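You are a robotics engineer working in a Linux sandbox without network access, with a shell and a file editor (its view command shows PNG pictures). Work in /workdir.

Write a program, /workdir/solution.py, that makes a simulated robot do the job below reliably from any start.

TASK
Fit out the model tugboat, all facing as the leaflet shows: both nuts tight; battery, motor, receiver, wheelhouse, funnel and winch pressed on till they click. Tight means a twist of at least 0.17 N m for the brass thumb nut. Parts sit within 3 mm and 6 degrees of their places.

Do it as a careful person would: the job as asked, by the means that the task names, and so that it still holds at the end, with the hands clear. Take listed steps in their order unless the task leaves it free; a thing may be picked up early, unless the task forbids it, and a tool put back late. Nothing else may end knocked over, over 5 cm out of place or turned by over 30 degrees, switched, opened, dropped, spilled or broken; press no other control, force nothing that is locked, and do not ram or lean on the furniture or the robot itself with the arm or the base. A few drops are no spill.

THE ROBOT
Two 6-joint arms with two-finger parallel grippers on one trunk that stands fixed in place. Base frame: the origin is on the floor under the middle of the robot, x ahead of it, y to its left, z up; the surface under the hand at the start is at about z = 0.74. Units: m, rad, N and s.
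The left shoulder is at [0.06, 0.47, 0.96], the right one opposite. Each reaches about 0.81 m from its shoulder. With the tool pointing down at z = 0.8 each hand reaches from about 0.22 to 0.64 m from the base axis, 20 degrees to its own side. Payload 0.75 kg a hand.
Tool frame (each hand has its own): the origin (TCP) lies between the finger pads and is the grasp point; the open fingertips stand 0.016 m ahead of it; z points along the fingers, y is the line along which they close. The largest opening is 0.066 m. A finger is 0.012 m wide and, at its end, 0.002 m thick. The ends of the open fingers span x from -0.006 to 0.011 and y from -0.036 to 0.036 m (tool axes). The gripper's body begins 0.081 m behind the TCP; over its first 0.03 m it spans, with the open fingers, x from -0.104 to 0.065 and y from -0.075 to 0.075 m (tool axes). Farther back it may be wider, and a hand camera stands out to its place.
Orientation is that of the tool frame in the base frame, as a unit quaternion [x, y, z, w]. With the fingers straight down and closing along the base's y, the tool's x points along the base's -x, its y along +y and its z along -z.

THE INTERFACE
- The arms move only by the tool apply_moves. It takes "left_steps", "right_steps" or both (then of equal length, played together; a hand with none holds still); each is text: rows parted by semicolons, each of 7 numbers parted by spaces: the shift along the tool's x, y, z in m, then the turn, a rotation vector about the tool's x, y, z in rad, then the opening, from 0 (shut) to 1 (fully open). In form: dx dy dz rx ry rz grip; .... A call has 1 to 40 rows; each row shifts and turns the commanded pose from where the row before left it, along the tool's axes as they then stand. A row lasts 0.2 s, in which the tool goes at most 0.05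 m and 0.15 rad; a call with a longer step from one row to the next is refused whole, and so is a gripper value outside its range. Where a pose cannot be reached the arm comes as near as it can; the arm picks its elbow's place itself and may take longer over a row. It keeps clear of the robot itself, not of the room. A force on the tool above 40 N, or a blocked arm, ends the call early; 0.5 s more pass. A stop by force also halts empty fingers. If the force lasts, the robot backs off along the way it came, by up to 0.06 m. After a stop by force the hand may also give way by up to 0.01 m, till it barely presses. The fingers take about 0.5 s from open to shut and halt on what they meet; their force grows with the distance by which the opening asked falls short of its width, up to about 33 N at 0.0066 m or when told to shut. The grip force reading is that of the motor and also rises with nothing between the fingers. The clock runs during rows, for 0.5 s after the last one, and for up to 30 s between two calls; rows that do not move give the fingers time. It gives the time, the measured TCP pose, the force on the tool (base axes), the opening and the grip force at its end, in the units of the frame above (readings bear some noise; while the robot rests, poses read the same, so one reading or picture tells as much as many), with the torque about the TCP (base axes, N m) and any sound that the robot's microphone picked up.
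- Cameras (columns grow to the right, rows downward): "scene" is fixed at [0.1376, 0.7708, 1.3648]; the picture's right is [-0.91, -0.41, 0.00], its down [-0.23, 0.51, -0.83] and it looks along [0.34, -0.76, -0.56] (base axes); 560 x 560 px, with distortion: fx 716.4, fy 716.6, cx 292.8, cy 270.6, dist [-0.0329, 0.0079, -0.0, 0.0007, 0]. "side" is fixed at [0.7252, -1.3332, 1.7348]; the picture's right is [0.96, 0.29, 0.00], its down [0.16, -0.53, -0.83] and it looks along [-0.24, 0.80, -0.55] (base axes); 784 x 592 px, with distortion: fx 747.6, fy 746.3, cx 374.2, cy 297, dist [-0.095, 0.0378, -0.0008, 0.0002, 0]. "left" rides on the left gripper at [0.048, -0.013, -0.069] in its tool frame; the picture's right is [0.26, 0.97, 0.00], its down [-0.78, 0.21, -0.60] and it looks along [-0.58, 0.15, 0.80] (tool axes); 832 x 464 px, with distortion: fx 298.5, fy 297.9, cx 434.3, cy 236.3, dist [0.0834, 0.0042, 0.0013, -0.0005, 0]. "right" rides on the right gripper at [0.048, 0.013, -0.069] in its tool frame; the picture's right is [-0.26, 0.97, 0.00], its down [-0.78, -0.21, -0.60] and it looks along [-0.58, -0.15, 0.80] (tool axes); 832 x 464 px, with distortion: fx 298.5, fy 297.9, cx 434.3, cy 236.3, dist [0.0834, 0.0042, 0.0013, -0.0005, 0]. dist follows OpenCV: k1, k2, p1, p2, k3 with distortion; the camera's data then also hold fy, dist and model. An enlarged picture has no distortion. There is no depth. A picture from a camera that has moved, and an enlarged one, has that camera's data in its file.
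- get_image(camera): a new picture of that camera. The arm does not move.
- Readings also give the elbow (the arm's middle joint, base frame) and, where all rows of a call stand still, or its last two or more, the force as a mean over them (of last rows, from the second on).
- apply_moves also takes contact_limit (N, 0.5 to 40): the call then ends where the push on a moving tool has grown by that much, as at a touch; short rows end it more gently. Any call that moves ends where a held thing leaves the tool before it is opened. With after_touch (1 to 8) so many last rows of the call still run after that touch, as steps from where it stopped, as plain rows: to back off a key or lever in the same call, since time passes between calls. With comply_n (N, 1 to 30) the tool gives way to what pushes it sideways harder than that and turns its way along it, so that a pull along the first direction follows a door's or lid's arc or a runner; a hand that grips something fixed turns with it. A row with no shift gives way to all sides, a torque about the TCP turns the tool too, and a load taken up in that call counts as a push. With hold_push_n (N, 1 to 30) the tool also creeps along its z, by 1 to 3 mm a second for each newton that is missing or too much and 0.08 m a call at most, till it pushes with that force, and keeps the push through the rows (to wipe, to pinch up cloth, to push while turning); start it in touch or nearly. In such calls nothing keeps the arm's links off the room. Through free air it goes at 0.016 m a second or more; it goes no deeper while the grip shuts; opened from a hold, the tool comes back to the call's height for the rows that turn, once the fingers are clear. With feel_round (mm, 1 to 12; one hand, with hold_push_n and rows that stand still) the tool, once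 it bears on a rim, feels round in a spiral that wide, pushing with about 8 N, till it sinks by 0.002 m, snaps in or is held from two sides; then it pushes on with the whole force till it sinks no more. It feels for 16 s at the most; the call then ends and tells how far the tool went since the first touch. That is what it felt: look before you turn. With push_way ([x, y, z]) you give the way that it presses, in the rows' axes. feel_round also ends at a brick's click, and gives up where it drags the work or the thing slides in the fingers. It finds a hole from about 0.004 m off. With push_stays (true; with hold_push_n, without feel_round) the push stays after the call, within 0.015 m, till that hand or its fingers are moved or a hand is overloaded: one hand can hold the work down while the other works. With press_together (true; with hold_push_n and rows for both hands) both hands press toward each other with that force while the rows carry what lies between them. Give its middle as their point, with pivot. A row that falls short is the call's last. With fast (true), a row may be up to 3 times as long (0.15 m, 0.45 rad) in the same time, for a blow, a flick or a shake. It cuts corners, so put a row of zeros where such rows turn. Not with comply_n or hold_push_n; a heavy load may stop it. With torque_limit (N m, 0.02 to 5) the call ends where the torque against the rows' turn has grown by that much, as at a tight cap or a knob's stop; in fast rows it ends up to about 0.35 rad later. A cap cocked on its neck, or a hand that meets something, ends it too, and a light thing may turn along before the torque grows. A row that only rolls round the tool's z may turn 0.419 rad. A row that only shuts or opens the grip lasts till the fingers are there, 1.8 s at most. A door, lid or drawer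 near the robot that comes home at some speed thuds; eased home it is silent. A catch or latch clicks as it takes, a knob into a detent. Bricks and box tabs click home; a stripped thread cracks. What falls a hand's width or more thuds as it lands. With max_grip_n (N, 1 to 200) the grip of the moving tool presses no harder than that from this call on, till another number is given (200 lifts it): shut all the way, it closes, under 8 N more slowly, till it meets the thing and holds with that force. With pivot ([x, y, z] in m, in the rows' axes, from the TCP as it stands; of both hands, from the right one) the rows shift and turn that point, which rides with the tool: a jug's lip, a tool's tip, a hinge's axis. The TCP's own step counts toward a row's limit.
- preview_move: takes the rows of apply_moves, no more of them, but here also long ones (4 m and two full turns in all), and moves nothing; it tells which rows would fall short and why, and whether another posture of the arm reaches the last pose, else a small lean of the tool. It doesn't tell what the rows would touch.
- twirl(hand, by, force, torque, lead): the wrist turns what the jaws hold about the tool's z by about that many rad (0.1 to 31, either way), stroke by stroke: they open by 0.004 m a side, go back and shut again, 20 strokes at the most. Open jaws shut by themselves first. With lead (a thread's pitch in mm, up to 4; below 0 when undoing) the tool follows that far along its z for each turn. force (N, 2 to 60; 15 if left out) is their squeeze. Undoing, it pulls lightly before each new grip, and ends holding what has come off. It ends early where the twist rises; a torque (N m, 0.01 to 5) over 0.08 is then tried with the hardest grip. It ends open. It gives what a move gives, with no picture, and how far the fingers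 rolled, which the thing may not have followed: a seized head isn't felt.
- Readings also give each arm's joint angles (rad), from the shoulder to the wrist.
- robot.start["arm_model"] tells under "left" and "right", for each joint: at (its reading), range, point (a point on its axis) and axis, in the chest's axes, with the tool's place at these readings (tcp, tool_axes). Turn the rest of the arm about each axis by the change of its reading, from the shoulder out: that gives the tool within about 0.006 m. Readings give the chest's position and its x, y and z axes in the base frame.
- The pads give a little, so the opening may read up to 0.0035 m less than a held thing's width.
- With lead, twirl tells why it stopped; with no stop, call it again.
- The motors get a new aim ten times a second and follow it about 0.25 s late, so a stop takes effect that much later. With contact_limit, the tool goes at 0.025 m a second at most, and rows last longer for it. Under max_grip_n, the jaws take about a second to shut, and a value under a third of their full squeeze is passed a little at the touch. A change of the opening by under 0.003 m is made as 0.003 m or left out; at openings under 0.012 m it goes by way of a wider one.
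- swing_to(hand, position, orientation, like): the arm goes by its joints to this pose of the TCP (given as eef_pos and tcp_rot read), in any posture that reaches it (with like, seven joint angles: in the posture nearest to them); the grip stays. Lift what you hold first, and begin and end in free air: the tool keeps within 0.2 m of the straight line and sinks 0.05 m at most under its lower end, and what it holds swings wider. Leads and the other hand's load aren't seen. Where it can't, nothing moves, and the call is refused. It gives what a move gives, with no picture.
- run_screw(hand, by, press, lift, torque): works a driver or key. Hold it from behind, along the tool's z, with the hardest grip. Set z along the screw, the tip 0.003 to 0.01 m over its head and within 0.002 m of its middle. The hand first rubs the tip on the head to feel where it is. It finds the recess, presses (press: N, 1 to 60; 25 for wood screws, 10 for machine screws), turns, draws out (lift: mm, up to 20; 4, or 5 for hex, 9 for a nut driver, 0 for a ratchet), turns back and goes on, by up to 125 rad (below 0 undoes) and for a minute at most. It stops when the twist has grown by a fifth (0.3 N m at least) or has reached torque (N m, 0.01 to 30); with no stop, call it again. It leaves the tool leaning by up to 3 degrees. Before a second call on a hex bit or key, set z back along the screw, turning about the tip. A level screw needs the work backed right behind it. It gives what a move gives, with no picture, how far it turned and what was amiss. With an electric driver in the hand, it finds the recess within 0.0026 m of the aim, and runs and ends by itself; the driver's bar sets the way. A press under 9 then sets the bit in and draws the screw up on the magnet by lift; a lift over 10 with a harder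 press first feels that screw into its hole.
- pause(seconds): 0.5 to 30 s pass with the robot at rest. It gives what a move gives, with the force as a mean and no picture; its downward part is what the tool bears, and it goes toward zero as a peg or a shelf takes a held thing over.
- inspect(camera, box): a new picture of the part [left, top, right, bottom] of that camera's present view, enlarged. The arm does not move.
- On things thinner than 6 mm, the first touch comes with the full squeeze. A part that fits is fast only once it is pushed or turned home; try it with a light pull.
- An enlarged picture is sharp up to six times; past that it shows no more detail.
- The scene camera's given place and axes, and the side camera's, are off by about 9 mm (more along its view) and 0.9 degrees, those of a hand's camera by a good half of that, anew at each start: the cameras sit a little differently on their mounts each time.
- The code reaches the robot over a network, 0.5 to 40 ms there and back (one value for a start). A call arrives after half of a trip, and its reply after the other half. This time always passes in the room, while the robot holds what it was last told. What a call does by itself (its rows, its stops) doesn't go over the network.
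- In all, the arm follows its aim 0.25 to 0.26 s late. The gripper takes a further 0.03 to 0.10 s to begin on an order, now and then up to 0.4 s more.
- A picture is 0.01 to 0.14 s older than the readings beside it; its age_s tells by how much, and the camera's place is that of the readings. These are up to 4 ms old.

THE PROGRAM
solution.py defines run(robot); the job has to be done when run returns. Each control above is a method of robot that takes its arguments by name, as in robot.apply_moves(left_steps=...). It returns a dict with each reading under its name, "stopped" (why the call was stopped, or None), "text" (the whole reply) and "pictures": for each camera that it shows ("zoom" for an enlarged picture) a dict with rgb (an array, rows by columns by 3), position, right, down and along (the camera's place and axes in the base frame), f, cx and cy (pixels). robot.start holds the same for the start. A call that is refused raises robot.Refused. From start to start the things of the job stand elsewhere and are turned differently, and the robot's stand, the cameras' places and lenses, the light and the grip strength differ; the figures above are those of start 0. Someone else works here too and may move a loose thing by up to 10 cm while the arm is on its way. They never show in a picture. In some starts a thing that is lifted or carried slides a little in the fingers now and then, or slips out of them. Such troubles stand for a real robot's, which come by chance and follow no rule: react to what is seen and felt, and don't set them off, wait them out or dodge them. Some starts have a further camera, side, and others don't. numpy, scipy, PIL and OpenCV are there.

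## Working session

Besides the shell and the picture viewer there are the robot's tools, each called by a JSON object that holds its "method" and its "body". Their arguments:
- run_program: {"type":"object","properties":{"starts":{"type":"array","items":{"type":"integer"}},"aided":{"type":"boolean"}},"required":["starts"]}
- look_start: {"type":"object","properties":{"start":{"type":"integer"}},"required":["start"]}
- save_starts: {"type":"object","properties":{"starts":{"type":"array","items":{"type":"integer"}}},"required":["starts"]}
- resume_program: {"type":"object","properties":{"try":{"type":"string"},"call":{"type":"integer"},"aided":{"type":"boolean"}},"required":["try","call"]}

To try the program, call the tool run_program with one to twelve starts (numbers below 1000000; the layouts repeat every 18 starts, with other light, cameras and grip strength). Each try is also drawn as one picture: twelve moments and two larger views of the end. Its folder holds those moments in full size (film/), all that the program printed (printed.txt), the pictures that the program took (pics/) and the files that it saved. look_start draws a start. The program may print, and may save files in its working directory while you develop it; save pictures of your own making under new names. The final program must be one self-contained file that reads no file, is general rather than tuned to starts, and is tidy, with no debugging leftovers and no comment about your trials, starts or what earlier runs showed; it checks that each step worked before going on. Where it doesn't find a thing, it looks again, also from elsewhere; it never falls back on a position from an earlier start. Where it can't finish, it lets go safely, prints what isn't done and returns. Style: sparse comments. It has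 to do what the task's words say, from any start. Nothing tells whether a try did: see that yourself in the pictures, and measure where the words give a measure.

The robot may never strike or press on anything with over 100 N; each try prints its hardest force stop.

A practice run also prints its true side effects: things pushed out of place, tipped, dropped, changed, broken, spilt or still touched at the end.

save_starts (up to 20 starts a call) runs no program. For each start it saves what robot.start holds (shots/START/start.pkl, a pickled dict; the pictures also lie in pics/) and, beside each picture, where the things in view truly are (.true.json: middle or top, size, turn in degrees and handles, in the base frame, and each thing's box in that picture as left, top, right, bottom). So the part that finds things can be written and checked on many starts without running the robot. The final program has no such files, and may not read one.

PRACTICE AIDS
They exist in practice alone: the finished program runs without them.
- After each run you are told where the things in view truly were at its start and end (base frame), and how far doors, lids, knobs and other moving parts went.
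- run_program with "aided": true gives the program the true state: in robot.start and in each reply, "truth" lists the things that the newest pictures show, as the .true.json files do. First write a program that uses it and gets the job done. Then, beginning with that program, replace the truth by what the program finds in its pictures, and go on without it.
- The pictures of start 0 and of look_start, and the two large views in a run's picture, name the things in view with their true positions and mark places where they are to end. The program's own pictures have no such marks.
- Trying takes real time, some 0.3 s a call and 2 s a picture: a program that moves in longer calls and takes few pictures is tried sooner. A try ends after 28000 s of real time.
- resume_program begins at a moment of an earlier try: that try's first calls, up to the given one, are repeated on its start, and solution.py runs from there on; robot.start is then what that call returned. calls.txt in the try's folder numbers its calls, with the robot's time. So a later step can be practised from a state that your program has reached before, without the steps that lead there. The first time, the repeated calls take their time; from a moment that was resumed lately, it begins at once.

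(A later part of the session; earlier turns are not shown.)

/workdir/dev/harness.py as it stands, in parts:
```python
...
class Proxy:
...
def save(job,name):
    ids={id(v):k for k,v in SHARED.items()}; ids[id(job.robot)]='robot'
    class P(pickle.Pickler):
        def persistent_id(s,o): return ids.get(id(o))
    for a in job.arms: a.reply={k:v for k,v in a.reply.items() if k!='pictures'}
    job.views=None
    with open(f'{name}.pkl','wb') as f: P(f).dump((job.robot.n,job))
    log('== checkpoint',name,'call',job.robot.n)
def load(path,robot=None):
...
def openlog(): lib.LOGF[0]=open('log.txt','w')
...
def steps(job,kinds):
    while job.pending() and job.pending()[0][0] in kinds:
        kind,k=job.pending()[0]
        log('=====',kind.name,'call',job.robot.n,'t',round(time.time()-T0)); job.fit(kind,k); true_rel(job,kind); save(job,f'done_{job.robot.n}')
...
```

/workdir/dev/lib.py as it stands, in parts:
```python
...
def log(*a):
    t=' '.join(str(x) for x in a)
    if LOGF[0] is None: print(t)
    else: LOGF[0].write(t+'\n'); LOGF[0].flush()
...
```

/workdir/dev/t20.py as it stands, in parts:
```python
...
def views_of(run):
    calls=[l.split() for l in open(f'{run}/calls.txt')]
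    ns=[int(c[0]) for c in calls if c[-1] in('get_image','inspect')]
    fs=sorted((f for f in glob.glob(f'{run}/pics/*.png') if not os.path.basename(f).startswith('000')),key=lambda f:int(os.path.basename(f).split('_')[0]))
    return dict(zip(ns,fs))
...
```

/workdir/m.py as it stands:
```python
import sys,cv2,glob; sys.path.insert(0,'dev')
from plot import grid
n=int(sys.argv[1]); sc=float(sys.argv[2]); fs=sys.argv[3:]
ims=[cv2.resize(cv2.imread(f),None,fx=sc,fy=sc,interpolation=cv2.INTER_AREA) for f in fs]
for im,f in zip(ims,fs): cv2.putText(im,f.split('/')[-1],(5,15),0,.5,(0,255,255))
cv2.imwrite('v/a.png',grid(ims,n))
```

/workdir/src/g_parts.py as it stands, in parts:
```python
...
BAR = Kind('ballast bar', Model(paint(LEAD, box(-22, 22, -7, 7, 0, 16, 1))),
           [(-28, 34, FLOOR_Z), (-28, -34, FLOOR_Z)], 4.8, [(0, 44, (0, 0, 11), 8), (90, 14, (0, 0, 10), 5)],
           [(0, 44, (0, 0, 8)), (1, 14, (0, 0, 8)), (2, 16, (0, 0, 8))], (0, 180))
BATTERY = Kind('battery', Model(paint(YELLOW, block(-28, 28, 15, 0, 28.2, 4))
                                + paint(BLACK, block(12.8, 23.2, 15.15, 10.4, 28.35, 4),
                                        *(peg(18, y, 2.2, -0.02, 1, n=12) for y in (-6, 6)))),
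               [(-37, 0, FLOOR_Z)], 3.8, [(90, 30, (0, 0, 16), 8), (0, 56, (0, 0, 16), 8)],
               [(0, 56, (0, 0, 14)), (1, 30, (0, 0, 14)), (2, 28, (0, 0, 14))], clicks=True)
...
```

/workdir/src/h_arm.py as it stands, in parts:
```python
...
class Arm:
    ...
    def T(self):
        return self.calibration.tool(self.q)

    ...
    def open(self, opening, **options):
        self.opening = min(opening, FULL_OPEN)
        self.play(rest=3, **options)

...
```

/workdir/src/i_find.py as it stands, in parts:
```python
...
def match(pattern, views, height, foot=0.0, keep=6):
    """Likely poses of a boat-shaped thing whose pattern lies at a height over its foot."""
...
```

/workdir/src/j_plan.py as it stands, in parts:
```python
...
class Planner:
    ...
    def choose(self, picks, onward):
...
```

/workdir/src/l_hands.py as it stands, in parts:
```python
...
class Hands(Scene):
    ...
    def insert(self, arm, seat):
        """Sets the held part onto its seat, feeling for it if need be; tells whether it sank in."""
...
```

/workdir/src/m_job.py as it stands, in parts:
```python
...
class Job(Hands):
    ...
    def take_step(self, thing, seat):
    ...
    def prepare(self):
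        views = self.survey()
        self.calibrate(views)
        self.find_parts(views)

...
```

```bash
cd /workdir; cp solution.py sol_046.py; awk '{printf "%s:%s:%s ", $1,int($2),substr($4,1,3)}' runs/046_start78/calls.txt | cut -c1-3300; echo; ls runs/046_start78/film
```

```text
1:0:swi 2:1:swi 3:5:app 4:7:app 5:7:get 6:11:app 7:11:get 8:15:app 9:15:get 10:19:app 11:19:get 12:24:app 13:24:get 14:29:app 15:29:get 16:33:app 17:33:get 18:38:app 19:38:get 20:40:app 21:40:get 22:43:app 23:43:get 24:46:app 25:50:app 26:50:get 27:54:app 28:54:get 29:58:app 30:58:get 31:62:app 32:62:get 33:67:app 34:67:get 35:71:app 36:71:get 37:76:app 38:76:get 39:80:app 40:80:get 41:83:app 42:83:get 43:86:app 44:86:get 45:103:app 46:109:app 47:109:get 48:148:app 49:150:app 50:150:get 51:157:app 52:163:app 53:163:get 54:168:app 55:168:get 56:173:app 57:179:app 58:179:get 59:193:app 60:201:app 61:205:app 62:205:get 63:207:app 64:208:app 65:209:app 66:210:app 67:211:app 68:213:app 69:213:get 70:221:app 71:222:app 72:223:app 73:224:app 74:225:app 75:227:app 76:228:app 77:230:app 78:232:app 79:233:swi 80:237:app 81:244:app 82:244:get 83:246:app 84:248:app 85:249:app 86:250:app 87:251:app 88:253:app 89:254:app 90:254:get 91:260:app 92:260:get 93:262:app 94:262:get 95:264:app 96:265:app 97:266:app 98:267:app 99:268:app 100:269:app 101:270:app 102:272:app 103:273:app 104:275:app 105:276:app 106:278:app 107:280:app 108:280:get 109:287:app 110:288:swi 111:292:app 112:300:app 113:300:get 114:302:app 115:303:app 116:304:app 117:305:app 118:307:app 119:308:app 120:308:get 121:313:app 122:315:app 123:316:app 124:317:app 125:318:app 126:319:app 127:320:app 128:322:app 129:324:app 130:326:app 131:326:swi 132:331:app 133:338:app 134:338:get 135:339:app 136:341:app 137:342:app 138:343:app 139:344:app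 140:346:app 141:346:get 142:355:app 143:356:app 144:356:get 145:358:app 146:358:get 147:360:app 148:361:app 149:362:app 150:364:app 151:365:app 152:367:app 153:368:app 154:370:app 155:370:get 156:377:app 157:377:swi 158:385:app 159:385:get 160:394:app 161:396:app 162:397:app 163:398:app 164:399:app 165:399:get 166:401:app 167:403:app 168:404:app 169:405:app 170:406:app 171:408:app 172:408:get 173:414:app 174:416:app 175:417:swi 176:423:app 177:423:get 178:429:app 179:429:get 180:443:app 181:444:app 182:444:get 183:451:app 184:451:get 185:467:app 186:467:get 187:471:app 188:471:get 189:475:app 190:475:get 191:478:app 192:478:get 193:484:app 194:484:get 195:488:app 196:488:get 197:493:app 198:493:get 199:497:app 200:497:get 201:500:app 202:500:get 203:503:app 204:503:get 205:506:app 206:509:app 207:509:get 208:513:app 209:513:get 210:517:app 211:517:get 212:521:app 213:521:get 214:526:app 215:526:get 216:530:app 217:530:get 218:535:app 219:535:get 220:539:app 221:539:get 222:542:app 223:542:get 224:545:app 225:545:get 226:578:app 227:582:app 228:582:get 229:586:app 230:586:get 231:589:app 232:589:get 233:596:app 234:596:get 235:606:app 236:606:get 237:613:app 238:613:get 239:633:app 240:633:get 241:637:app 242:637:get 243:641:app 244:641:get 245:645:app 246:645:get 247:650:app 248:650:get 249:655:app 250:655:get 251:659:app 252:659:get 253:663:app 254:663:get 255:666:app 256:666:get 257:669:app 258:669:get 259:672:app 260:676:app 261:676:get 262:680:app 263:680:get 264:684:app 265:684:get 266:688:app 267:688:get 268:693:app 269:693:get 270:697:app 271:697:get 272:702:app 273:702:get 274:706:app 275:706:get 276:709:app 277:709:get 278:712:app 279:712:get 280:745:app 281:748:app 282:748:get 283:755:app 284:755:get 285:765:app 286:765:get 287:772:app 288:772:get 2

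00_0s.png
01_25s.png
02_54s.png
03_83s.png
04_158s.png
05_205s.png
06_275s.png
07_343s.png
08_430s.png
09_578s.png
10_745s.png
11_905s.png
```

View /workdir/runs/046_start78/film.png

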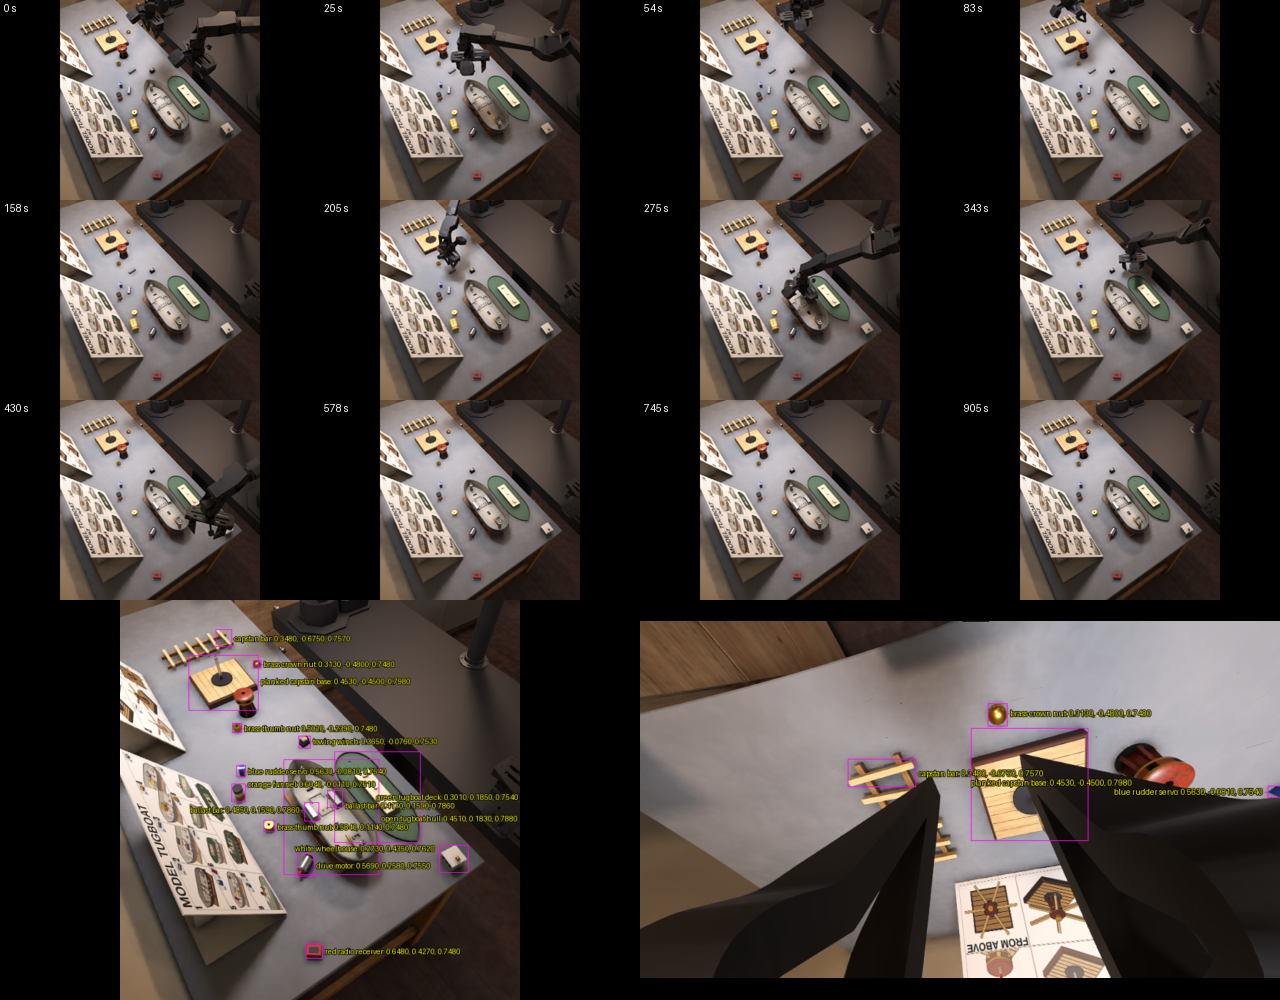

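```bash
cd /workdir; cat > dev/t23.py <<'EOF'
from t20 import *
run=f'/workdir/runs/{sys.argv[1]}'; V=views_of(run); fs=[V[int(n)] for n in sys.argv[2:]]
for n,f in zip(sys.argv[2:],fs): d=json.load(open(f[:-3]+'json')); print(n,os.path.basename(f),d['position'],d['along'])
os.system('cd /workdir; python3 m.py 2 0.7 '+' '.join(fs))
EOF
cd dev; python3 t23.py 046_start78 159 165 172 177 179 182
```

```text
159 190_left.png [0.5327, 0.1822, 0.8557] [0.8466, -0.2598, -0.4645]
165 196_left.png [0.5395, 0.1641, 0.8546] [0.8945, 0.0015, -0.4472]
172 204_left.png [0.5387, 0.1644, 0.8349] [0.8925, -0.005, -0.451]
177 209_left.png [0.414, 0.3577, 1.0332] [0.2872, 0.2358, -0.9285]
179 212_left.png [0.4634, 0.4721, 1.0325] [-0.1823, -0.3904, -0.9024]
182 215_left.png [0.5006, 0.3581, 1.0318] [-0.359, 0.2979, -0.8845]
```

View /workdir/v/a.png

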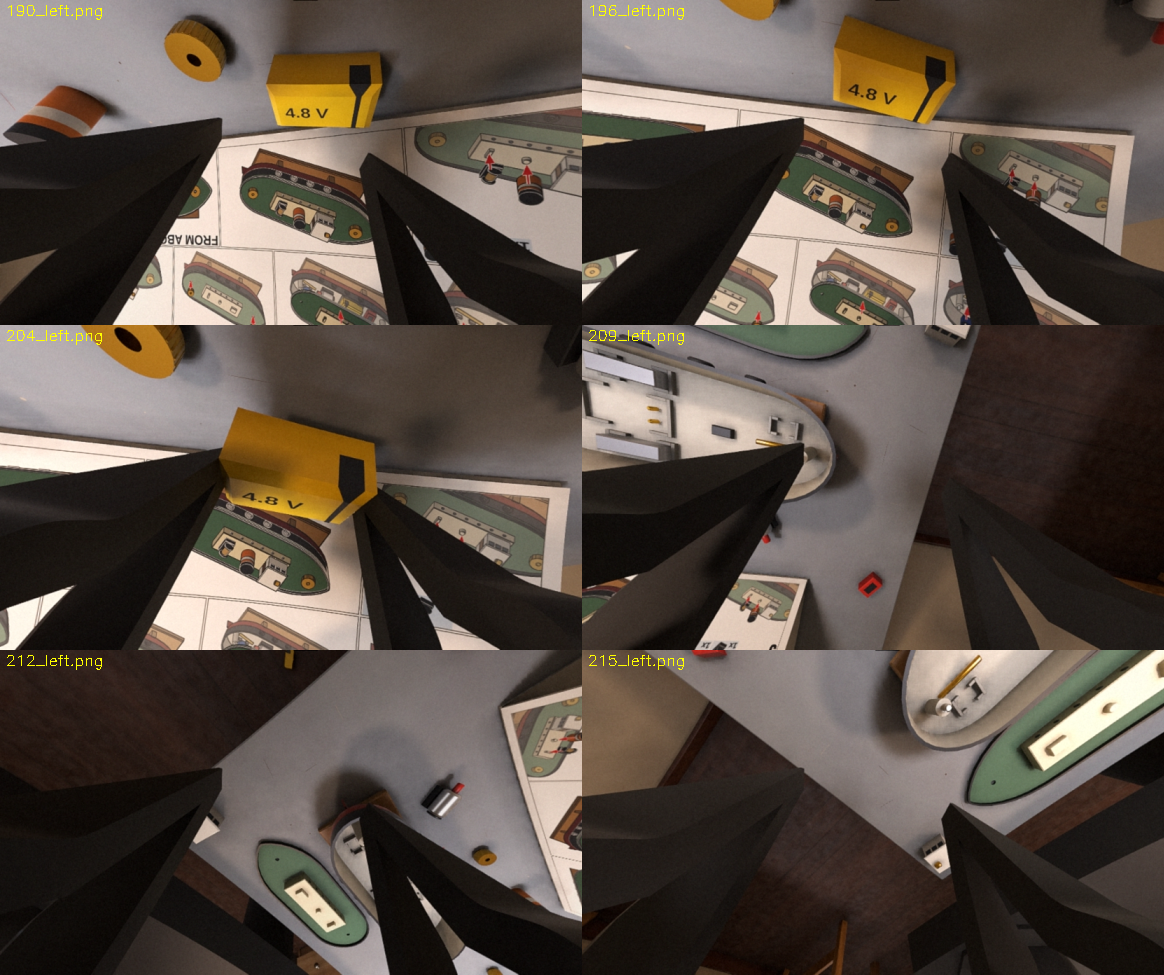

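```bash
cd /workdir; grep -h -B7 "left the tool" runs/04[0-5]_start*/log.txt | grep -E "^plan|left the tool|^held|^set|^at " | cut -c1-150 | tail -40; cat > solution.py <<'EOF'
import sys; sys.path.insert(0,'/workdir/dev')
from harness import *
def run(robot):
    openlog(); job=Job(Proxy(robot)); job.prepare(); save(job,'found')
    steps(job,(BAR,))
    thing=job.choose(BATTERY,BATTERY.seats[0])
    for _ in range(3):
        try: job.take_step(thing,BATTERY.seats[0])
        except Trouble as e: log('T',e,thing.T[:3,3]); break
        if thing.done: break
EOF
```

```text
held thumb nut 0.58 69 [ 0.18  0.11  0.02 -0.06  0.11 -0.02] slid 0.61 70 [ 0.03  0.05  0.45 -0.56  0.19 -0.55]
  #578 apply_moves {} | stopped in row 10 (right hand): the held thing left the tool; the commanded pose is now the measured one
held ballast bar 0.45 144 [ 0.04  0.34  0.03 -0.21 -0.11  0.64] slid 0.48 142 [-0.15  0.84 -0.08 -0.64 -0.47 -2.87]
  #127 apply_moves {} | stopped in row 20 (right hand): the held thing left the tool; the commanded pose is now the measured one
  #57 apply_moves {} | stopped in row 6 (left hand): the held thing left the tool; the commanded pose is now the measured one
held servo 0.55 110 [ 0.2  -0.26 -0.01 -0.19  0.25 -0.14] slid 0.58 115 [ 0.09 -0.46  0.14 -0.47  0.75  0.49]
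  #316 apply_moves {} | stopped in row 6 (left hand): the held thing left the tool; the commanded pose is now the measured one
  #78 apply_moves {} | stopped in row 6 (left hand): the held thing left the tool; the commanded pose is now the measured one
held battery 0.7 313 [ 0.36 -0.62  0.09 -0.19 -0.38 -0.12] slid 0.71 313 [ 0.44 -0.64  0.11 -0.25 -0.63 -0.03]
  #204 apply_moves {} | stopped in row 6 (left hand): the held thing left the tool; the commanded pose is now the measured one
  #289 apply_moves {} | stopped in row 6 (left hand): the held thing left the tool; the commanded pose is now the measured one
held motor 0.65 210 [ 0.57 -0.1   0.09 -0.21 -0.22 -0.23] slid 0.66 212 [ 0.63 -0.61  0.19 -1.78 -0.26 -0.22]
  #246 apply_moves {} | stopped in row 8 (left hand): the held thing left the tool; the commanded pose is now the measured one
  #267 apply_moves {} | stopped in row 6 (left hand): the held thing left the tool; the commanded pose is now the measured one
held battery 0.69 319 [ 0.06 -0.41  0.12 -0.01 -0.34  0.4 ] slid 0.68 319 [ 0.14 -0.42  0.16 -0.06 -0.59  0.45]
  #231 apply_moves {} | stopped in row 19 (left hand): the held thing left the tool; the commanded pose is now the measured one
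held battery 0.71 314 [ 0.2  -0.33  0.15  0.13 -0.32  0.22] slid 0.7 315 [ 0.24 -0.33  0.2   0.11 -0.47  0.25]
  #177 apply_moves {} | stopped in row 7 (left hand): the held thing left the tool; the commanded pose is now the measured one
held thumb nut 0.74 67 [ 0.05 -0.03 -0.02  0.01  0.12  0.03] slid 0.77 67 [-0.14 -0.33 -0.21 -1.07  1.    0.26]
  #366 apply_moves {} | stopped in row 8 (right hand): the held thing left the tool; the commanded pose is now the measured one
  #489 apply_moves {} | stopped in row 6 (right hand): the held thing left the tool; the commanded pose is now the measured one
```

{"method": "run_program", "body": {"starts": [78], "aided": true}}

```text
start 78: the program ran to its end; ended at 536 s after 231 calls; force stops 0; side effects: none; picture: runs/047_start78/film.png
truly, at the start (base frame, m): open tugboat hull middle [0.451, 0.183, 0.788], turned 89.0 degrees; green tugboat deck middle [0.301, 0.185, 0.754], turned -92.0 degrees; blue rudder servo middle [0.563, -0.081, 0.754], turned 61.0 degrees; ballast bar middle [0.462, -0.142, 0.748], turned 9.0 degrees; ballast bar middle [0.541, -0.026, 0.748], turned 56.0 degrees; yellow battery pack middle [0.618, 0.174, 0.754], turned 78.0 degrees; drive motor middle [0.569, 0.258, 0.755], turned 30.0 degrees; red radio receiver middle [0.648, 0.427, 0.748], turned -126.0 degrees; brass thumb nut middle [0.502, -0.239, 0.748], turned 6.0 degrees; brass thumb nut middle [0.584, 0.114, 0.748], turned 172.0 degrees; white wheelhouse middle [0.273, 0.435, 0.762], turned -95.0 degrees; orange funnel middle [0.604, -0.011, 0.761], turned 98.0 degrees; towing winch middle [0.365, -0.076, 0.753], turned 96.0 degrees; capstan drum middle [0.443, -0.29, 0.778], turned -90.0 degrees
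truly, at the end (base frame, m): open tugboat hull middle [0.445, 0.188, 0.788], turned 90.0 degrees; green tugboat deck middle [0.301, 0.185, 0.754], turned -92.0 degrees; blue rudder servo middle [0.563, -0.081, 0.754], turned 61.0 degrees; ballast bar middle [0.412, 0.165, 0.786], turned -90.0 degrees; ballast bar middle [0.48, 0.164, 0.786], turned -90.0 degrees; yellow battery pack middle [0.445, 0.156, 0.793], turned 89.0 degrees; drive motor middle [0.569, 0.258, 0.755], turned 30.0 degrees; red radio receiver middle [0.648, 0.427, 0.748], turned -126.0 degrees; brass thumb nut middle [0.502, -0.239, 0.748], turned 6.0 degrees; brass thumb nut middle [0.584, 0.114, 0.748], turned 172.0 degrees; white wheelhouse middle [0.273, 0.435, 0.762], turned -95.0 degrees; orange funnel middle [0.604, -0.011, 0.761], turned 98.0 degrees; towing winch middle [0.365, -0.076, 0.753], turned 96.0 degrees; brass crown nut middle [0.313, -0.48, 0.748], turned 90.0 degrees; tugboat leaflet middle [0.753, 0.119, 0.873], turned -90.0 degrees; capstan bar middle [0.348, -0.675, 0.757], turned -88.0 degrees
```

```bash
cd /workdir; cp sol_046.py solution.py; grep -v "^   lower" runs/047_start78/log.txt | grep -vE "^(locate|at |pressed)" | tail -42 | cut -c1-150; echo; grep -h -A6 "left the tool" runs/04[0-5]_start*/log.txt | grep -E "^plan|left the tool|^seek|LOST" | cut -c1-110 | head -40
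```

```text
TRUE ballast bar [   0.01   -0.41   -0.   -180.  ] tilt 0
== checkpoint done_118 call 118
===== ballast bar call 118 t 373
plan ballast bar right w 14 tilt 25 skew 0 cost 1.5 5.4
seek ballast bar 0.67/0 0.67/0 0.22/0 0.21/0 0.00/0
shut 0.0132 0.014 [ 0.02 -0.15  0.45  0.31 -0.9   0.3 ]
held ballast bar 0.58 130 [ 0.31  0.07  0.08 -0.08  0.06  0.  ] slid 0.61 130 [-0.23  0.31  0.99  0.41  2.7  -0.39]
onward inf 5.4 0.03
set [ 0.26 -1.94  0.59 -0.28  0.31  0.02] [ 0.32 -0.23  2.93]
plan ballast bar left w 44 tilt 5 skew 0 cost 0.1 0.7
seek ballast bar 0.94/0 0.93/0 0.00/0
shut 0.0432 0.044 [-0.59 -0.14  0.14 -0.1  -0.19  0.03]
held ballast bar 0.46 149 [-0.07 -0.   -0.05 -0.   -0.12  0.01] slid 0.5 143 [ 0.19  0.15 -0.36  0.03 -1.31 -0.53]
onward 0.6 inf 0.02
held ballast bar 0.67 149 [-0.07  0.07 -0.06  0.15 -0.04 -0.12] slid 0.73 141 [ 0.17  0.45 -0.92  0.12 -0.87 -0.46]
held ballast bar 0.64 148 [-0.23  0.03  0.04  0.19  0.11  0.08] slid 0.69 142 [ 0.21  0.37 -0.72  0.22 -1.02 -0.41]
== checkpoint over_157 call 157
TRUE ballast bar [   0.01   -0.41   -0.   -180.  ] tilt 0
TRUE ballast bar [  -0.8    -0.43   -0.   -180.  ] tilt 0
== checkpoint done_169 call 169
plan battery left w 30 tilt 20 skew 0 cost 0.7 4.6
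seek battery 1.21/0 1.02/0 0.74/0 0.74/0 0.00/0
plan battery left w 56 tilt 20 skew 0 cost 2.4 3.5
seek battery 1.20/0 1.20/0 0.98/0 0.63/0 0.00/0
shut 0.0551 0.056 [-0.11 -0.05 -0.45  0.16 -0.15  0.13]
held battery 0.65 307 [-0.15 -0.13  0.3   0.08  0.07 -0.19] slid 0.67 306 [-0.32  1.33  0.2   3.17  0.53 -0.43]
onward 3.8 inf 0.01
held battery 0.63 307 [-0.16 -0.16  0.31 -0.01  0.07 -0.23] slid 0.63 307 [-0.24  1.44  0.32  3.32  0.3  -0.47]
held battery 0.61 308 [-0.13  0.01  0.3   0.3   0.02 -0.19] slid 0.73 306 [-0.36  1.59  0.25  3.69  0.56 -0.52]
== checkpoint over_190 call 190
  #196 apply_moves {'hold_push_n': 5, 'feel_round': 4} | the left tool went since the first touch: [0.0086, 0.0064, -0.0001]
held battery 0.68 306 [ 0.07  0.01  0.02  0.02 -0.11  0.14] slid 0.68 308 [ 0.25 -0.09  0.17 -0.18 -0.61  0.1 ]
held battery 0.72 306 [ 0.04 -0.05 -0.02 -0.1  -0.07  0.1 ] slid 0.71 306 [ 0.09 -0.13 -0.02 -0.27 -0.19  0.12]
== checkpoint over_203 call 203
  #210 apply_moves {'hold_push_n': 5, 'feel_round': 4} | the left tool went since the first touch: [0.0099, 0.0104, -0.0001]
held battery 0.69 306 [ 0.08  0.    0.01  0.11 -0.14  0.18] slid 0.7 308 [ 0.23 -0.08  0.17 -0.04 -0.57  0.12]
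held battery 0.73 306 [ 0.03 -0.07 -0.01 -0.03 -0.05  0.11] slid 0.73 306 [ 0.04 -0.06 -0.01 -0.01 -0.08  0.1 ]
== checkpoint over_217 call 217
  #224 apply_moves {'hold_push_n': 5, 'feel_round': 4} | the left tool went since the first touch: [-0.0027, 0.0036, -0.0011]
  #226 apply_moves {'hold_push_n': 22} | heard: snap
   relax [ 3.37 -5.66  6.73]
   relax [ 4.53 -4.96  1.47]

  #578 apply_moves {} | stopped in row 10 (right hand): the held thing left the tool; the commanded pose is no
LOST the thumb nut is not where it was
seek thumb nut 1.18/45 1.13/45 1.12/45 1.10/180 1.09/90
  #127 apply_moves {} | stopped in row 20 (right hand): the held thing left the tool; the commanded pose is no
LOST the ballast bar is not where it was
seek ballast bar 0.75/0 0.41/0 0.36/90 0.34/0 0.34/90
seek ballast bar 0.72/0 0.28/90 0.28/90 0.28/90 0.27/90
plan ballast bar right w 14 tilt 0 skew 0 cost 0.0 0.0
seek ballast bar 0.15/0 0.10/0 0.09/0 0.05/90 0.05/90
  #57 apply_moves {} | stopped in row 6 (left hand): the held thing left the tool; the commanded pose is now t
LOST the deck is not where it was
plan deck left w 44 tilt 0 skew 0 cost 0.0 47.9
  #316 apply_moves {} | stopped in row 6 (left hand): the held thing left the tool; the commanded pose is now 
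LOST the servo is not where it was
seek servo 1.10/82 0.99/82 0.90/82 0.90/82 0.90/82
seek servo 1.08/82 0.89/82 0.83/82 0.83/82 0.79/82
plan servo left w 23 tilt -42 skew 0 cost 1.6 1.4
seek servo 1.01/82 1.01/82 0.64/90 0.61/90 0.60/82
  #78 apply_moves {} | stopped in row 6 (left hand): the held thing left the tool; the commanded pose is now t
LOST the ballast bar is not where it was
seek ballast bar 0.84/0 0.31/0 0.29/0 0.23/0 0.20/90
seek ballast bar 0.85/0 0.24/90 0.24/90 0.19/90 0.19/90
plan ballast bar right w 14 tilt 0 skew 0 cost 0.0 0.0
seek ballast bar 0.79/0 0.69/0 0.44/90 0.44/90 0.42/90
  #204 apply_moves {} | stopped in row 6 (left hand): the held thing left the tool; the commanded pose is now 
LOST the battery is not where it was
seek battery 1.06/90 0.91/90 0.88/180 0.87/90 0.87/180
seek battery 1.06/90 0.90/90 0.86/180 0.86/180 0.82/0
plan battery left w 56 tilt -40 skew 0 cost 1.5 2.5
seek battery 0.28/90 0.27/90 0.27/90 0.27/90 0.27/90
LOST the battery is not where it was
  #289 apply_moves {} | stopped in row 6 (left hand): the held thing left the tool; the commanded pose is now 
LOST the motor is not where it was
seek motor 1.01/0 0.64/0 0.61/97 0.59/97 0.50/173
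seek motor 0.99/0 0.60/0 0.59/97 0.57/97 0.45/172
plan motor left w 26 tilt 30 skew 0 cost 5.6 5.0
seek motor 0.93/0 0.93/0 0.67/97 0.65/173 0.62/97
  #246 apply_moves {} | stopped in row 8 (left hand): the held thing left the tool; the commanded pose is now 
LOST the motor is not where it was
seek motor 0.96/0 0.68/97 0.62/97 0.59/172 0.49/173
```

```bash
cd /workdir; sed -n '/^shut 0.0551/,$p' runs/047_start78/log.txt | cut -c1-140; ls runs/047_start78/*.jpg | tail -9; python3 m.py 2 0.55 $(ls runs/047_start78/o{188,190,203,217}_hover.jpg)
```

```text
shut 0.0551 0.056 [-0.11 -0.05 -0.45  0.16 -0.15  0.13]
held battery 0.65 307 [-0.15 -0.13  0.3   0.08  0.07 -0.19] slid 0.67 306 [-0.32  1.33  0.2   3.17  0.53 -0.43]
onward 3.8 inf 0.01
held battery 0.63 307 [-0.16 -0.16  0.31 -0.01  0.07 -0.23] slid 0.63 307 [-0.24  1.44  0.32  3.32  0.3  -0.47]
locate hull 0.73 0.68 860 [-0.73 -0.31  0.52 -0.59 -0.17  0.02]
held battery 0.61 308 [-0.13  0.01  0.3   0.3   0.02 -0.19] slid 0.73 306 [-0.36  1.59  0.25  3.69  0.56 -0.52]
locate hull 0.7 0.65 893 [ 0.24  0.28  0.24 -0.59 -0.26  0.07]
== checkpoint over_190 call 190
   lower [-1.   0.5 14.1] [-0.  -4.3  0.2] 0.0 0.34
   lower [0.1 0.8 5.8] [ 0.6 -1.7  0.3] 0.0 0.08
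   lower [-0.6 -0.7  3.1] [ 0.5 -0.9  0.1] 0.0 0.19
   lower [ 0.5 -1.8  2.9] [ 0.3 -0.2  0.9] 2.8 7.92
at [-1.75 -0.22  8.77  0.4  -0.78 -1.13] [ 0.81 -1.01  5.96]
at [-1.66 -0.22  8.68  0.26 -0.62 -0.8 ] [ 1.57 -1.92  3.52]
at [-1.66 -0.22  8.68  0.26 -0.62 -0.8 ] [ 1.57 -1.92  3.52]
  #196 apply_moves {'hold_push_n': 5, 'feel_round': 4} | the left tool went since the first touch: [0.0086, 0.0064, -0.0001]
at [ 5.14 -8.75  8.6   0.54 -0.56 -0.36] [-0.17 -0.53  5.42]
held battery 0.68 306 [ 0.07  0.01  0.02  0.02 -0.11  0.14] slid 0.68 308 [ 0.25 -0.09  0.17 -0.18 -0.61  0.1 ]
locate hull 0.76 0.68 833 [-0.33 -0.29  0.3  -0.52 -0.17 -0.09]
held battery 0.72 306 [ 0.04 -0.05 -0.02 -0.1  -0.07  0.1 ] slid 0.71 306 [ 0.09 -0.13 -0.02 -0.27 -0.19  0.12]
locate hull 0.7 0.6 892 [ 0.45  0.35  0.43 -0.49 -0.33  0.07]
== checkpoint over_203 call 203
   lower [ 0.3  0.5 15. ] [ 0.5 -0.5 -0.3] 0.0 -0.01
   lower [0.9 0.4 6.5] [ 0.2 -0.   0.4] 0.0 0.3
   lower [0.2 0.1 2.9] [ 0.1 -0.1  0.3] 0.0 3.1
   lower [ 0.4 -0.1  2.9] [ 0.1 -0.1  0.3] 2.6 6.22
   lower [ 2.2 -1.6  3.1] [-0.3  0.7 -0.1] 5.2 10.51
at [-1.31 -0.97  8.91 -0.27  0.24 -0.24] [ 1.27 -0.92  6.71]
at [-1.21 -0.86  8.81 -0.27  0.28 -0.01] [ 2.03 -2.06  3.66]
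at [-1.21 -0.86  8.81 -0.27  0.28 -0.01] [ 2.03 -2.06  3.66]
  #210 apply_moves {'hold_push_n': 5, 'feel_round': 4} | the left tool went since the first touch: [0.0099, 0.0104, -0.0001]
at [  9.36 -10.94   8.48   0.13   0.32   0.19] [ 0.15 -0.81  5.61]
held battery 0.69 306 [ 0.08  0.    0.01  0.11 -0.14  0.18] slid 0.7 308 [ 0.23 -0.08  0.17 -0.04 -0.57  0.12]
locate hull 0.75 0.67 872 [ 0.18 -0.12  0.45 -0.51 -0.31 -0.03]
held battery 0.73 306 [ 0.03 -0.07 -0.01 -0.03 -0.05  0.11] slid 0.73 306 [ 0.04 -0.06 -0.01 -0.01 -0.08  0.1 ]
locate hull 0.71 0.65 868 [-0.31 -0.14  0.23 -0.55 -0.31 -0.01]
== checkpoint over_217 call 217
   lower [ 0.3  1.4 13.9] [ 0.7 -0.4 -0.1] 0.0 0.09
   lower [0.  0.2 7. ] [ 0.1 -0.3 -0. ] 0.0 -0.01
   lower [0.7 0.6 3.3] [ 0. -0.  0.] 0.0 0.12
   lower [ 1.  -0.1  3.1] [0.  0.2 0.3] 3.0 4.98
   lower [ 1.5 -0.5  3.1] [-0.1  0.5  0.6] 5.8 9.61
at [ 0.1   0.55  8.51  0.28 -0.39 -0.67] [ 1.2  -0.3   6.76]
at [-0.17  1.56  2.95  0.45 -0.03  0.09] [-0.32 -0.15  0.51]
at [-0.17  1.56  2.95  0.45 -0.03  0.09] [-0.32 -0.15  0.51]
  #224 apply_moves {'hold_push_n': 5, 'feel_round': 4} | the left tool went since the first touch: [-0.0027, 0.0036, -0.0011]
at [ 2.73  3.91  1.99 -1.09  1.65 -1.05] [-0.55 -1.32  5.47]
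pressed 14 [438.4 154.3 803.1] [ 0.43 -5.42 11.63]
  #226 apply_moves {'hold_push_n': 22} | heard: snap
pressed 22 [439.4 153.8 800.7] [-5.53 -0.6  19.76]
   relax [ 3.37 -5.66  6.73]
   relax [ 4.53 -4.96  1.47]
runs/047_start78/o173_lying.jpg
runs/047_start78/o179_lying.jpg
runs/047_start78/o186_held.jpg
runs/047_start78/o188_hover.jpg
runs/047_start78/o190_hover.jpg
runs/047_start78/o201_hover.jpg
runs/047_start78/o203_hover.jpg
runs/047_start78/o215_hover.jpg
runs/047_start78/o217_hover.jpg
```

View /workdir/v/a.png

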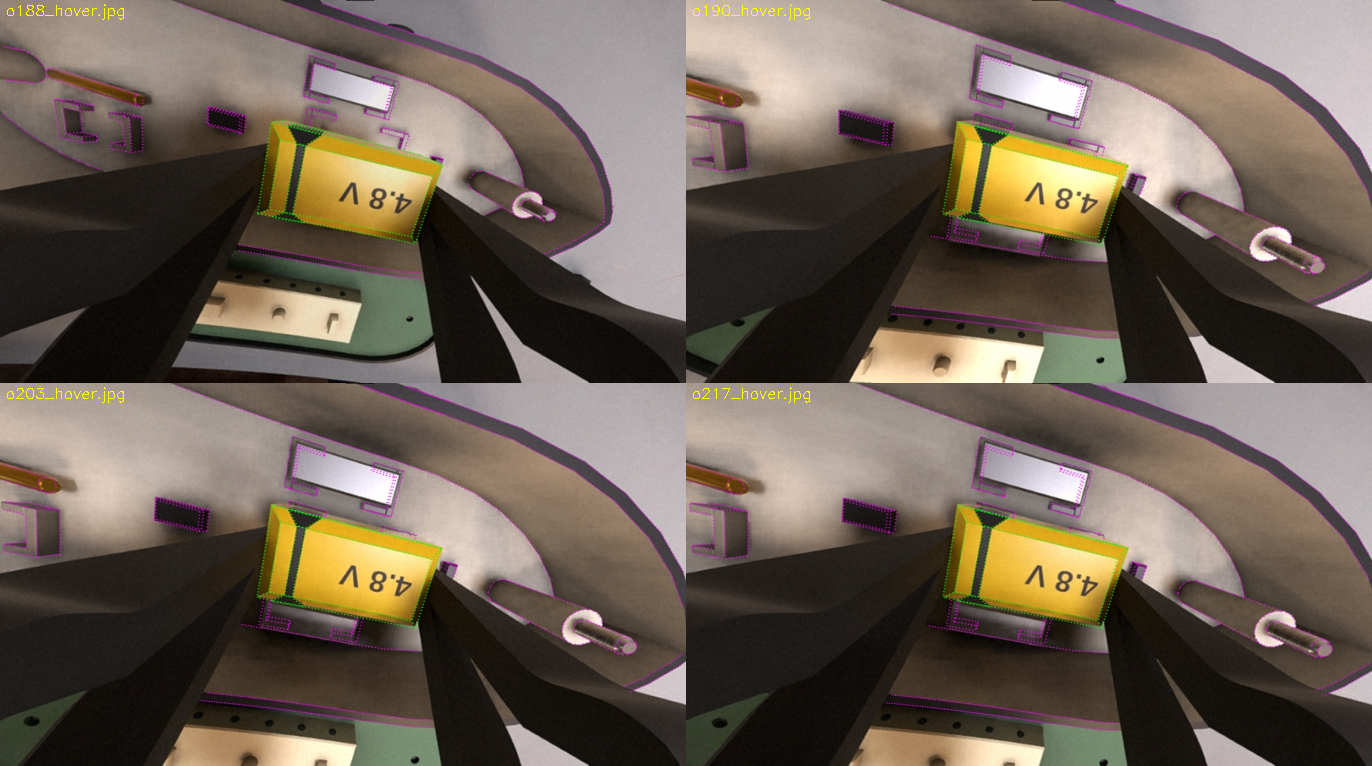

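```bash
cd /workdir; cat > dev/t24.py <<'EOF'
import glob,re,collections,sys
import numpy as np
S=collections.defaultdict(list)
for f in sorted(sum((glob.glob(f'/workdir/runs/{r}_start*/log.txt') for r in sys.argv[1:]),[])):
    kind=None; cur=None
    for l in open(f):
        if l.startswith('plan'): m=re.match(r'plan (.*) (left|right) w (\d+) tilt (-?\d+)',l); kind,w,t=m[1],m[3],m[4]
        if l.startswith('== checkpoint over'): cur=dict(f=f[14:25],w=w,t=t,z=[],feel=None); S[kind].append(cur)
        if l.startswith('at ') and cur: cur['z'].append(float(l[4:].split()[2]))
        if 'feel_round' in l and cur: cur['feel']=len(cur['z'])
for k,L in S.items():
    print(k,len(L),'feel',sum(c['feel'] is not None for c in L))
    for c in L:
        if c['feel'] is not None: print('     ',c['f'],'w',c['w'],'t',c['t'],c['z'][c['feel']-1],'->',c['z'][-1])
EOF
python3 dev/t24.py 042 043 045 047
```

```text
ballast bar 50 feel 7
      042_start20 w 44 t 5 4.43 -> 0.66
      042_start23 w 44 t 10 2.45 -> 0.84
      042_start24 w 44 t 5 5.12 -> 0.83
      043_start25 w 44 t 5 5.51 -> 1.17
      043_start27 w 44 t 5 4.29 -> 0.11
      045_start54 w 44 t 5 3.91 -> -0.34
      045_start67 w 44 t 10 5.42 -> 0.62
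battery 27 feel 4
      042_start18 w 56 t 0 6.87 -> 1.81
      047_start78 w 56 t 20 8.68 -> 8.6
      047_start78 w 56 t 20 8.81 -> 8.48
      047_start78 w 56 t 20 2.95 -> 1.99
motor 25 feel 11
      042_start18 w 26 t 5 6.25 -> 2.07
      042_start22 w 26 t 1 0.97 -> 0.84
      042_start24 w 26 t 0 5.63 -> 0.57
      043_start25 w 26 t -10 4.27 -> 0.84
      043_start26 w 26 t 0 6.27 -> 1.83
      043_start35 w 26 t 0 5.11 -> 1.19
      045_start55 w 26 t 0 5.36 -> 1.44
      045_start56 w 26 t 0 5.19 -> 1.16
      045_start58 w 26 t 10 7.71 -> 3.01
      045_start67 w 26 t 0 3.67 -> -1.2
      045_start69 w 26 t 0 4.87 -> 0.96
servo 24 feel 9
      042_start19 w 23 t 0 6.03 -> -0.86
      042_start23 w 23 t -5 5.38 -> -1.53
      042_start28 w 12 t 5 6.92 -> -0.39
      043_start20 w 23 t 0 6.18 -> 0.46
      043_start29 w 23 t 5 7.66 -> 0.65
      043_start35 w 12 t 10 6.28 -> -0.9
      045_start55 w 23 t 0 7.21 -> -0.35
      045_start56 w 12 t 5 7.1 -> -0.33
      045_start58 w 12 t 5 6.19 -> 0.61
receiver 24 feel 5
      042_start23 w 32 t -10 4.43 -> 0.94
      043_start32 w 32 t 5 5.08 -> 1.28
      045_start58 w 32 t -5 5.3 -> 1.69
      045_start59 w 32 t -10 4.75 -> 1.06
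      045_start67 w 32 t 15 6.37 -> 1.33
deck 34 feel 21
      042_start18 w 44 t 0 6.65 -> 0.26
      042_start19 w 44 t 0 6.04 -> 0.21
      042_start19 w 44 t 3 14.27 -> 14.0
      042_start19 w 44 t 3 14.14 -> 14.15
      042_start19 w 44 t 3 14.22 -> 0.38
      042_start20 w 44 t 0 8.02 -> 0.75
      042_start21 w 44 t 0 7.9 -> 0.28
      042_start22 w 44 t 0 7.66 -> 0.52
      042_start23 w 44 t 0 7.83 -> 2.79
      042_start24 w 44 t 0 7.59 -> 0.69
      042_start28 w 44 t 0 7.1 -> 0.29
      042_start28 w 44 t 0 6.89 -> 0.1
      042_start28 w 44 t 0 13.98 -> 8.04
      042_start28 w 44 t 0 14.1 -> -0.01
      043_start20 w 44 t 0 11.63 -> 3.8
      043_start26 w 44 t 0 12.05 -> 0.82
      045_start59 w 44 t 0 8.09 -> 0.29
      045_start59 w 44 t 0 14.6 -> 14.6
      045_start59 w 44 t 0 14.56 -> 14.48
      045_start59 w 44 t 0 14.62 -> 14.66
      045_start59 w 44 t 0 0.15 -> 0.47
thumb nut 58 feel 28
      042_start18 w 25 t 0 9.98 -> 5.9
      042_start19 w 25 t 0 10.2 -> 7.37
      042_start22 w 25 t 0 10.59 -> 6.0
      042_start22 w 25 t 5 11.51 -> 10.93
      042_start22 w 25 t 5 13.19 -> 12.76
      042_start22 w 25 t 5 12.07 -> 12.54
      042_start22 w 25 t 0 13.54 -> 13.46
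      042_start22 w 25 t 0 13.87 -> 13.18
      042_start23 w 25 t 0 14.12 -> 14.19
      042_start23 w 25 t 0 15.07 -> 15.41
      042_start23 w 25 t 0 16.39 -> 16.92
      042_start23 w 25 t 0 15.07 -> 15.43
      042_start23 w 25 t 0 15.74 -> 16.05
      042_start23 w 25 t 0 15.34 -> 15.74
      042_start23 w 25 t 0 16.22 -> 15.87
      042_start23 w 25 t 0 15.29 -> 15.06
      042_start23 w 25 t 0 15.46 -> 16.04
      042_start23 w 25 t 0 15.45 -> 16.19
      042_start28 w 25 t 0 9.06 -> 6.13
      042_start28 w 25 t 10 10.04 -> 7.03
      043_start25 w 25 t 10 10.79 -> 6.42
      043_start26 w 25 t 0 10.51 -> 7.86
      043_start27 w 25 t 0 9.15 -> 6.68
      045_start54 w 25 t 0 9.2 -> 6.28
      045_start55 w 25 t 0 10.35 -> 7.28
      045_start55 w 25 t 0 9.17 -> 6.52
      045_start58 w 25 t 5 9.19 -> 6.13
      045_start66 w 25 t 0 9.8 -> 6.4
wheelhouse 22 feel 8
      042_start19 w 40 t 0 6.54 -> 2.23
      042_start24 w 40 t 0 6.56 -> 1.8
      043_start32 w 40 t 0 7.26 -> 1.48
      045_start54 w 40 t 0 5.94 -> 1.33
      045_start55 w 40 t 0 7.24 -> 6.99
      045_start55 w 40 t 0 7.32 -> 1.66
      045_start66 w 40 t 5 6.58 -> 1.37
      045_start69 w 40 t 10 7.39 -> 2.19
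funnel 35 feel 21
      042_start21 w 26 t 0 6.42 -> 2.33
      042_start23 w 26 t 15 4.62 -> 4.24
      042_start23 w 26 t 1 5.02 -> 1.29
      042_start28 w 26 t 0 6.74 -> 1.39
      043_start27 w 26 t 0 7.41 -> 1.94
      043_start29 w 26 t 10 5.12 -> 1.32
      043_start29 w 26 t 4 1.27 -> 1.03
      043_start34 w 26 t 5 6.46 -> 6.24
      043_start34 w 26 t 5 6.6 -> 6.62
      043_start34 w 26 t 5 6.7 -> 6.73
      043_start34 w 26 t 5 6.64 -> 6.69
      043_start34 w 26 t 5 6.37 -> 5.46
      043_start34 w 26 t 5 7.29 -> 5.56
      043_start34 w 26 t 5 6.85 -> 5.98
      043_start34 w 26 t 10 7.06 -> 6.55
      043_start34 w 26 t 10 0.11 -> -0.17
      043_start34 w 26 t 10 0.71 -> 0.74
      043_start34 w 26 t 6 -0.94 -> -1.07
      043_start34 w 26 t 8 4.9 -> 1.12
      043_start35 w 26 t 15 6.88 -> 0.89
      045_start55 w 26 t 0 4.86 -> 1.12
winch 21 feel 16
      042_start18 w 28 t 5 7.23 -> 2.33
      042_start21 w 28 t 0 6.93 -> 1.23
      042_start23 w 28 t 10 5.96 -> 1.16
      042_start24 w 28 t 10 4.97 -> 0.05
      042_start28 w 28 t 0 6.13 -> 1.11
      043_start25 w 28 t 10 6.56 -> 1.89
      043_start26 w 28 t 0 6.75 -> 0.67
      043_start27 w 28 t 20 6.15 -> 0.2
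      043_start29 w 28 t 10 6.88 -> 1.86
      043_start34 w 28 t 5 5.8 -> 0.82
      043_start35 w 28 t 0 7.67 -> 1.69
      045_start55 w 28 t 10 6.65 -> 1.63
      045_start56 w 28 t 0 6.34 -> 1.14
      045_start58 w 28 t 0 6.28 -> 0.64
      045_start59 w 28 t 15 5.68 -> -0.4
      045_start69 w 28 t 15 5.55 -> 0.91
```

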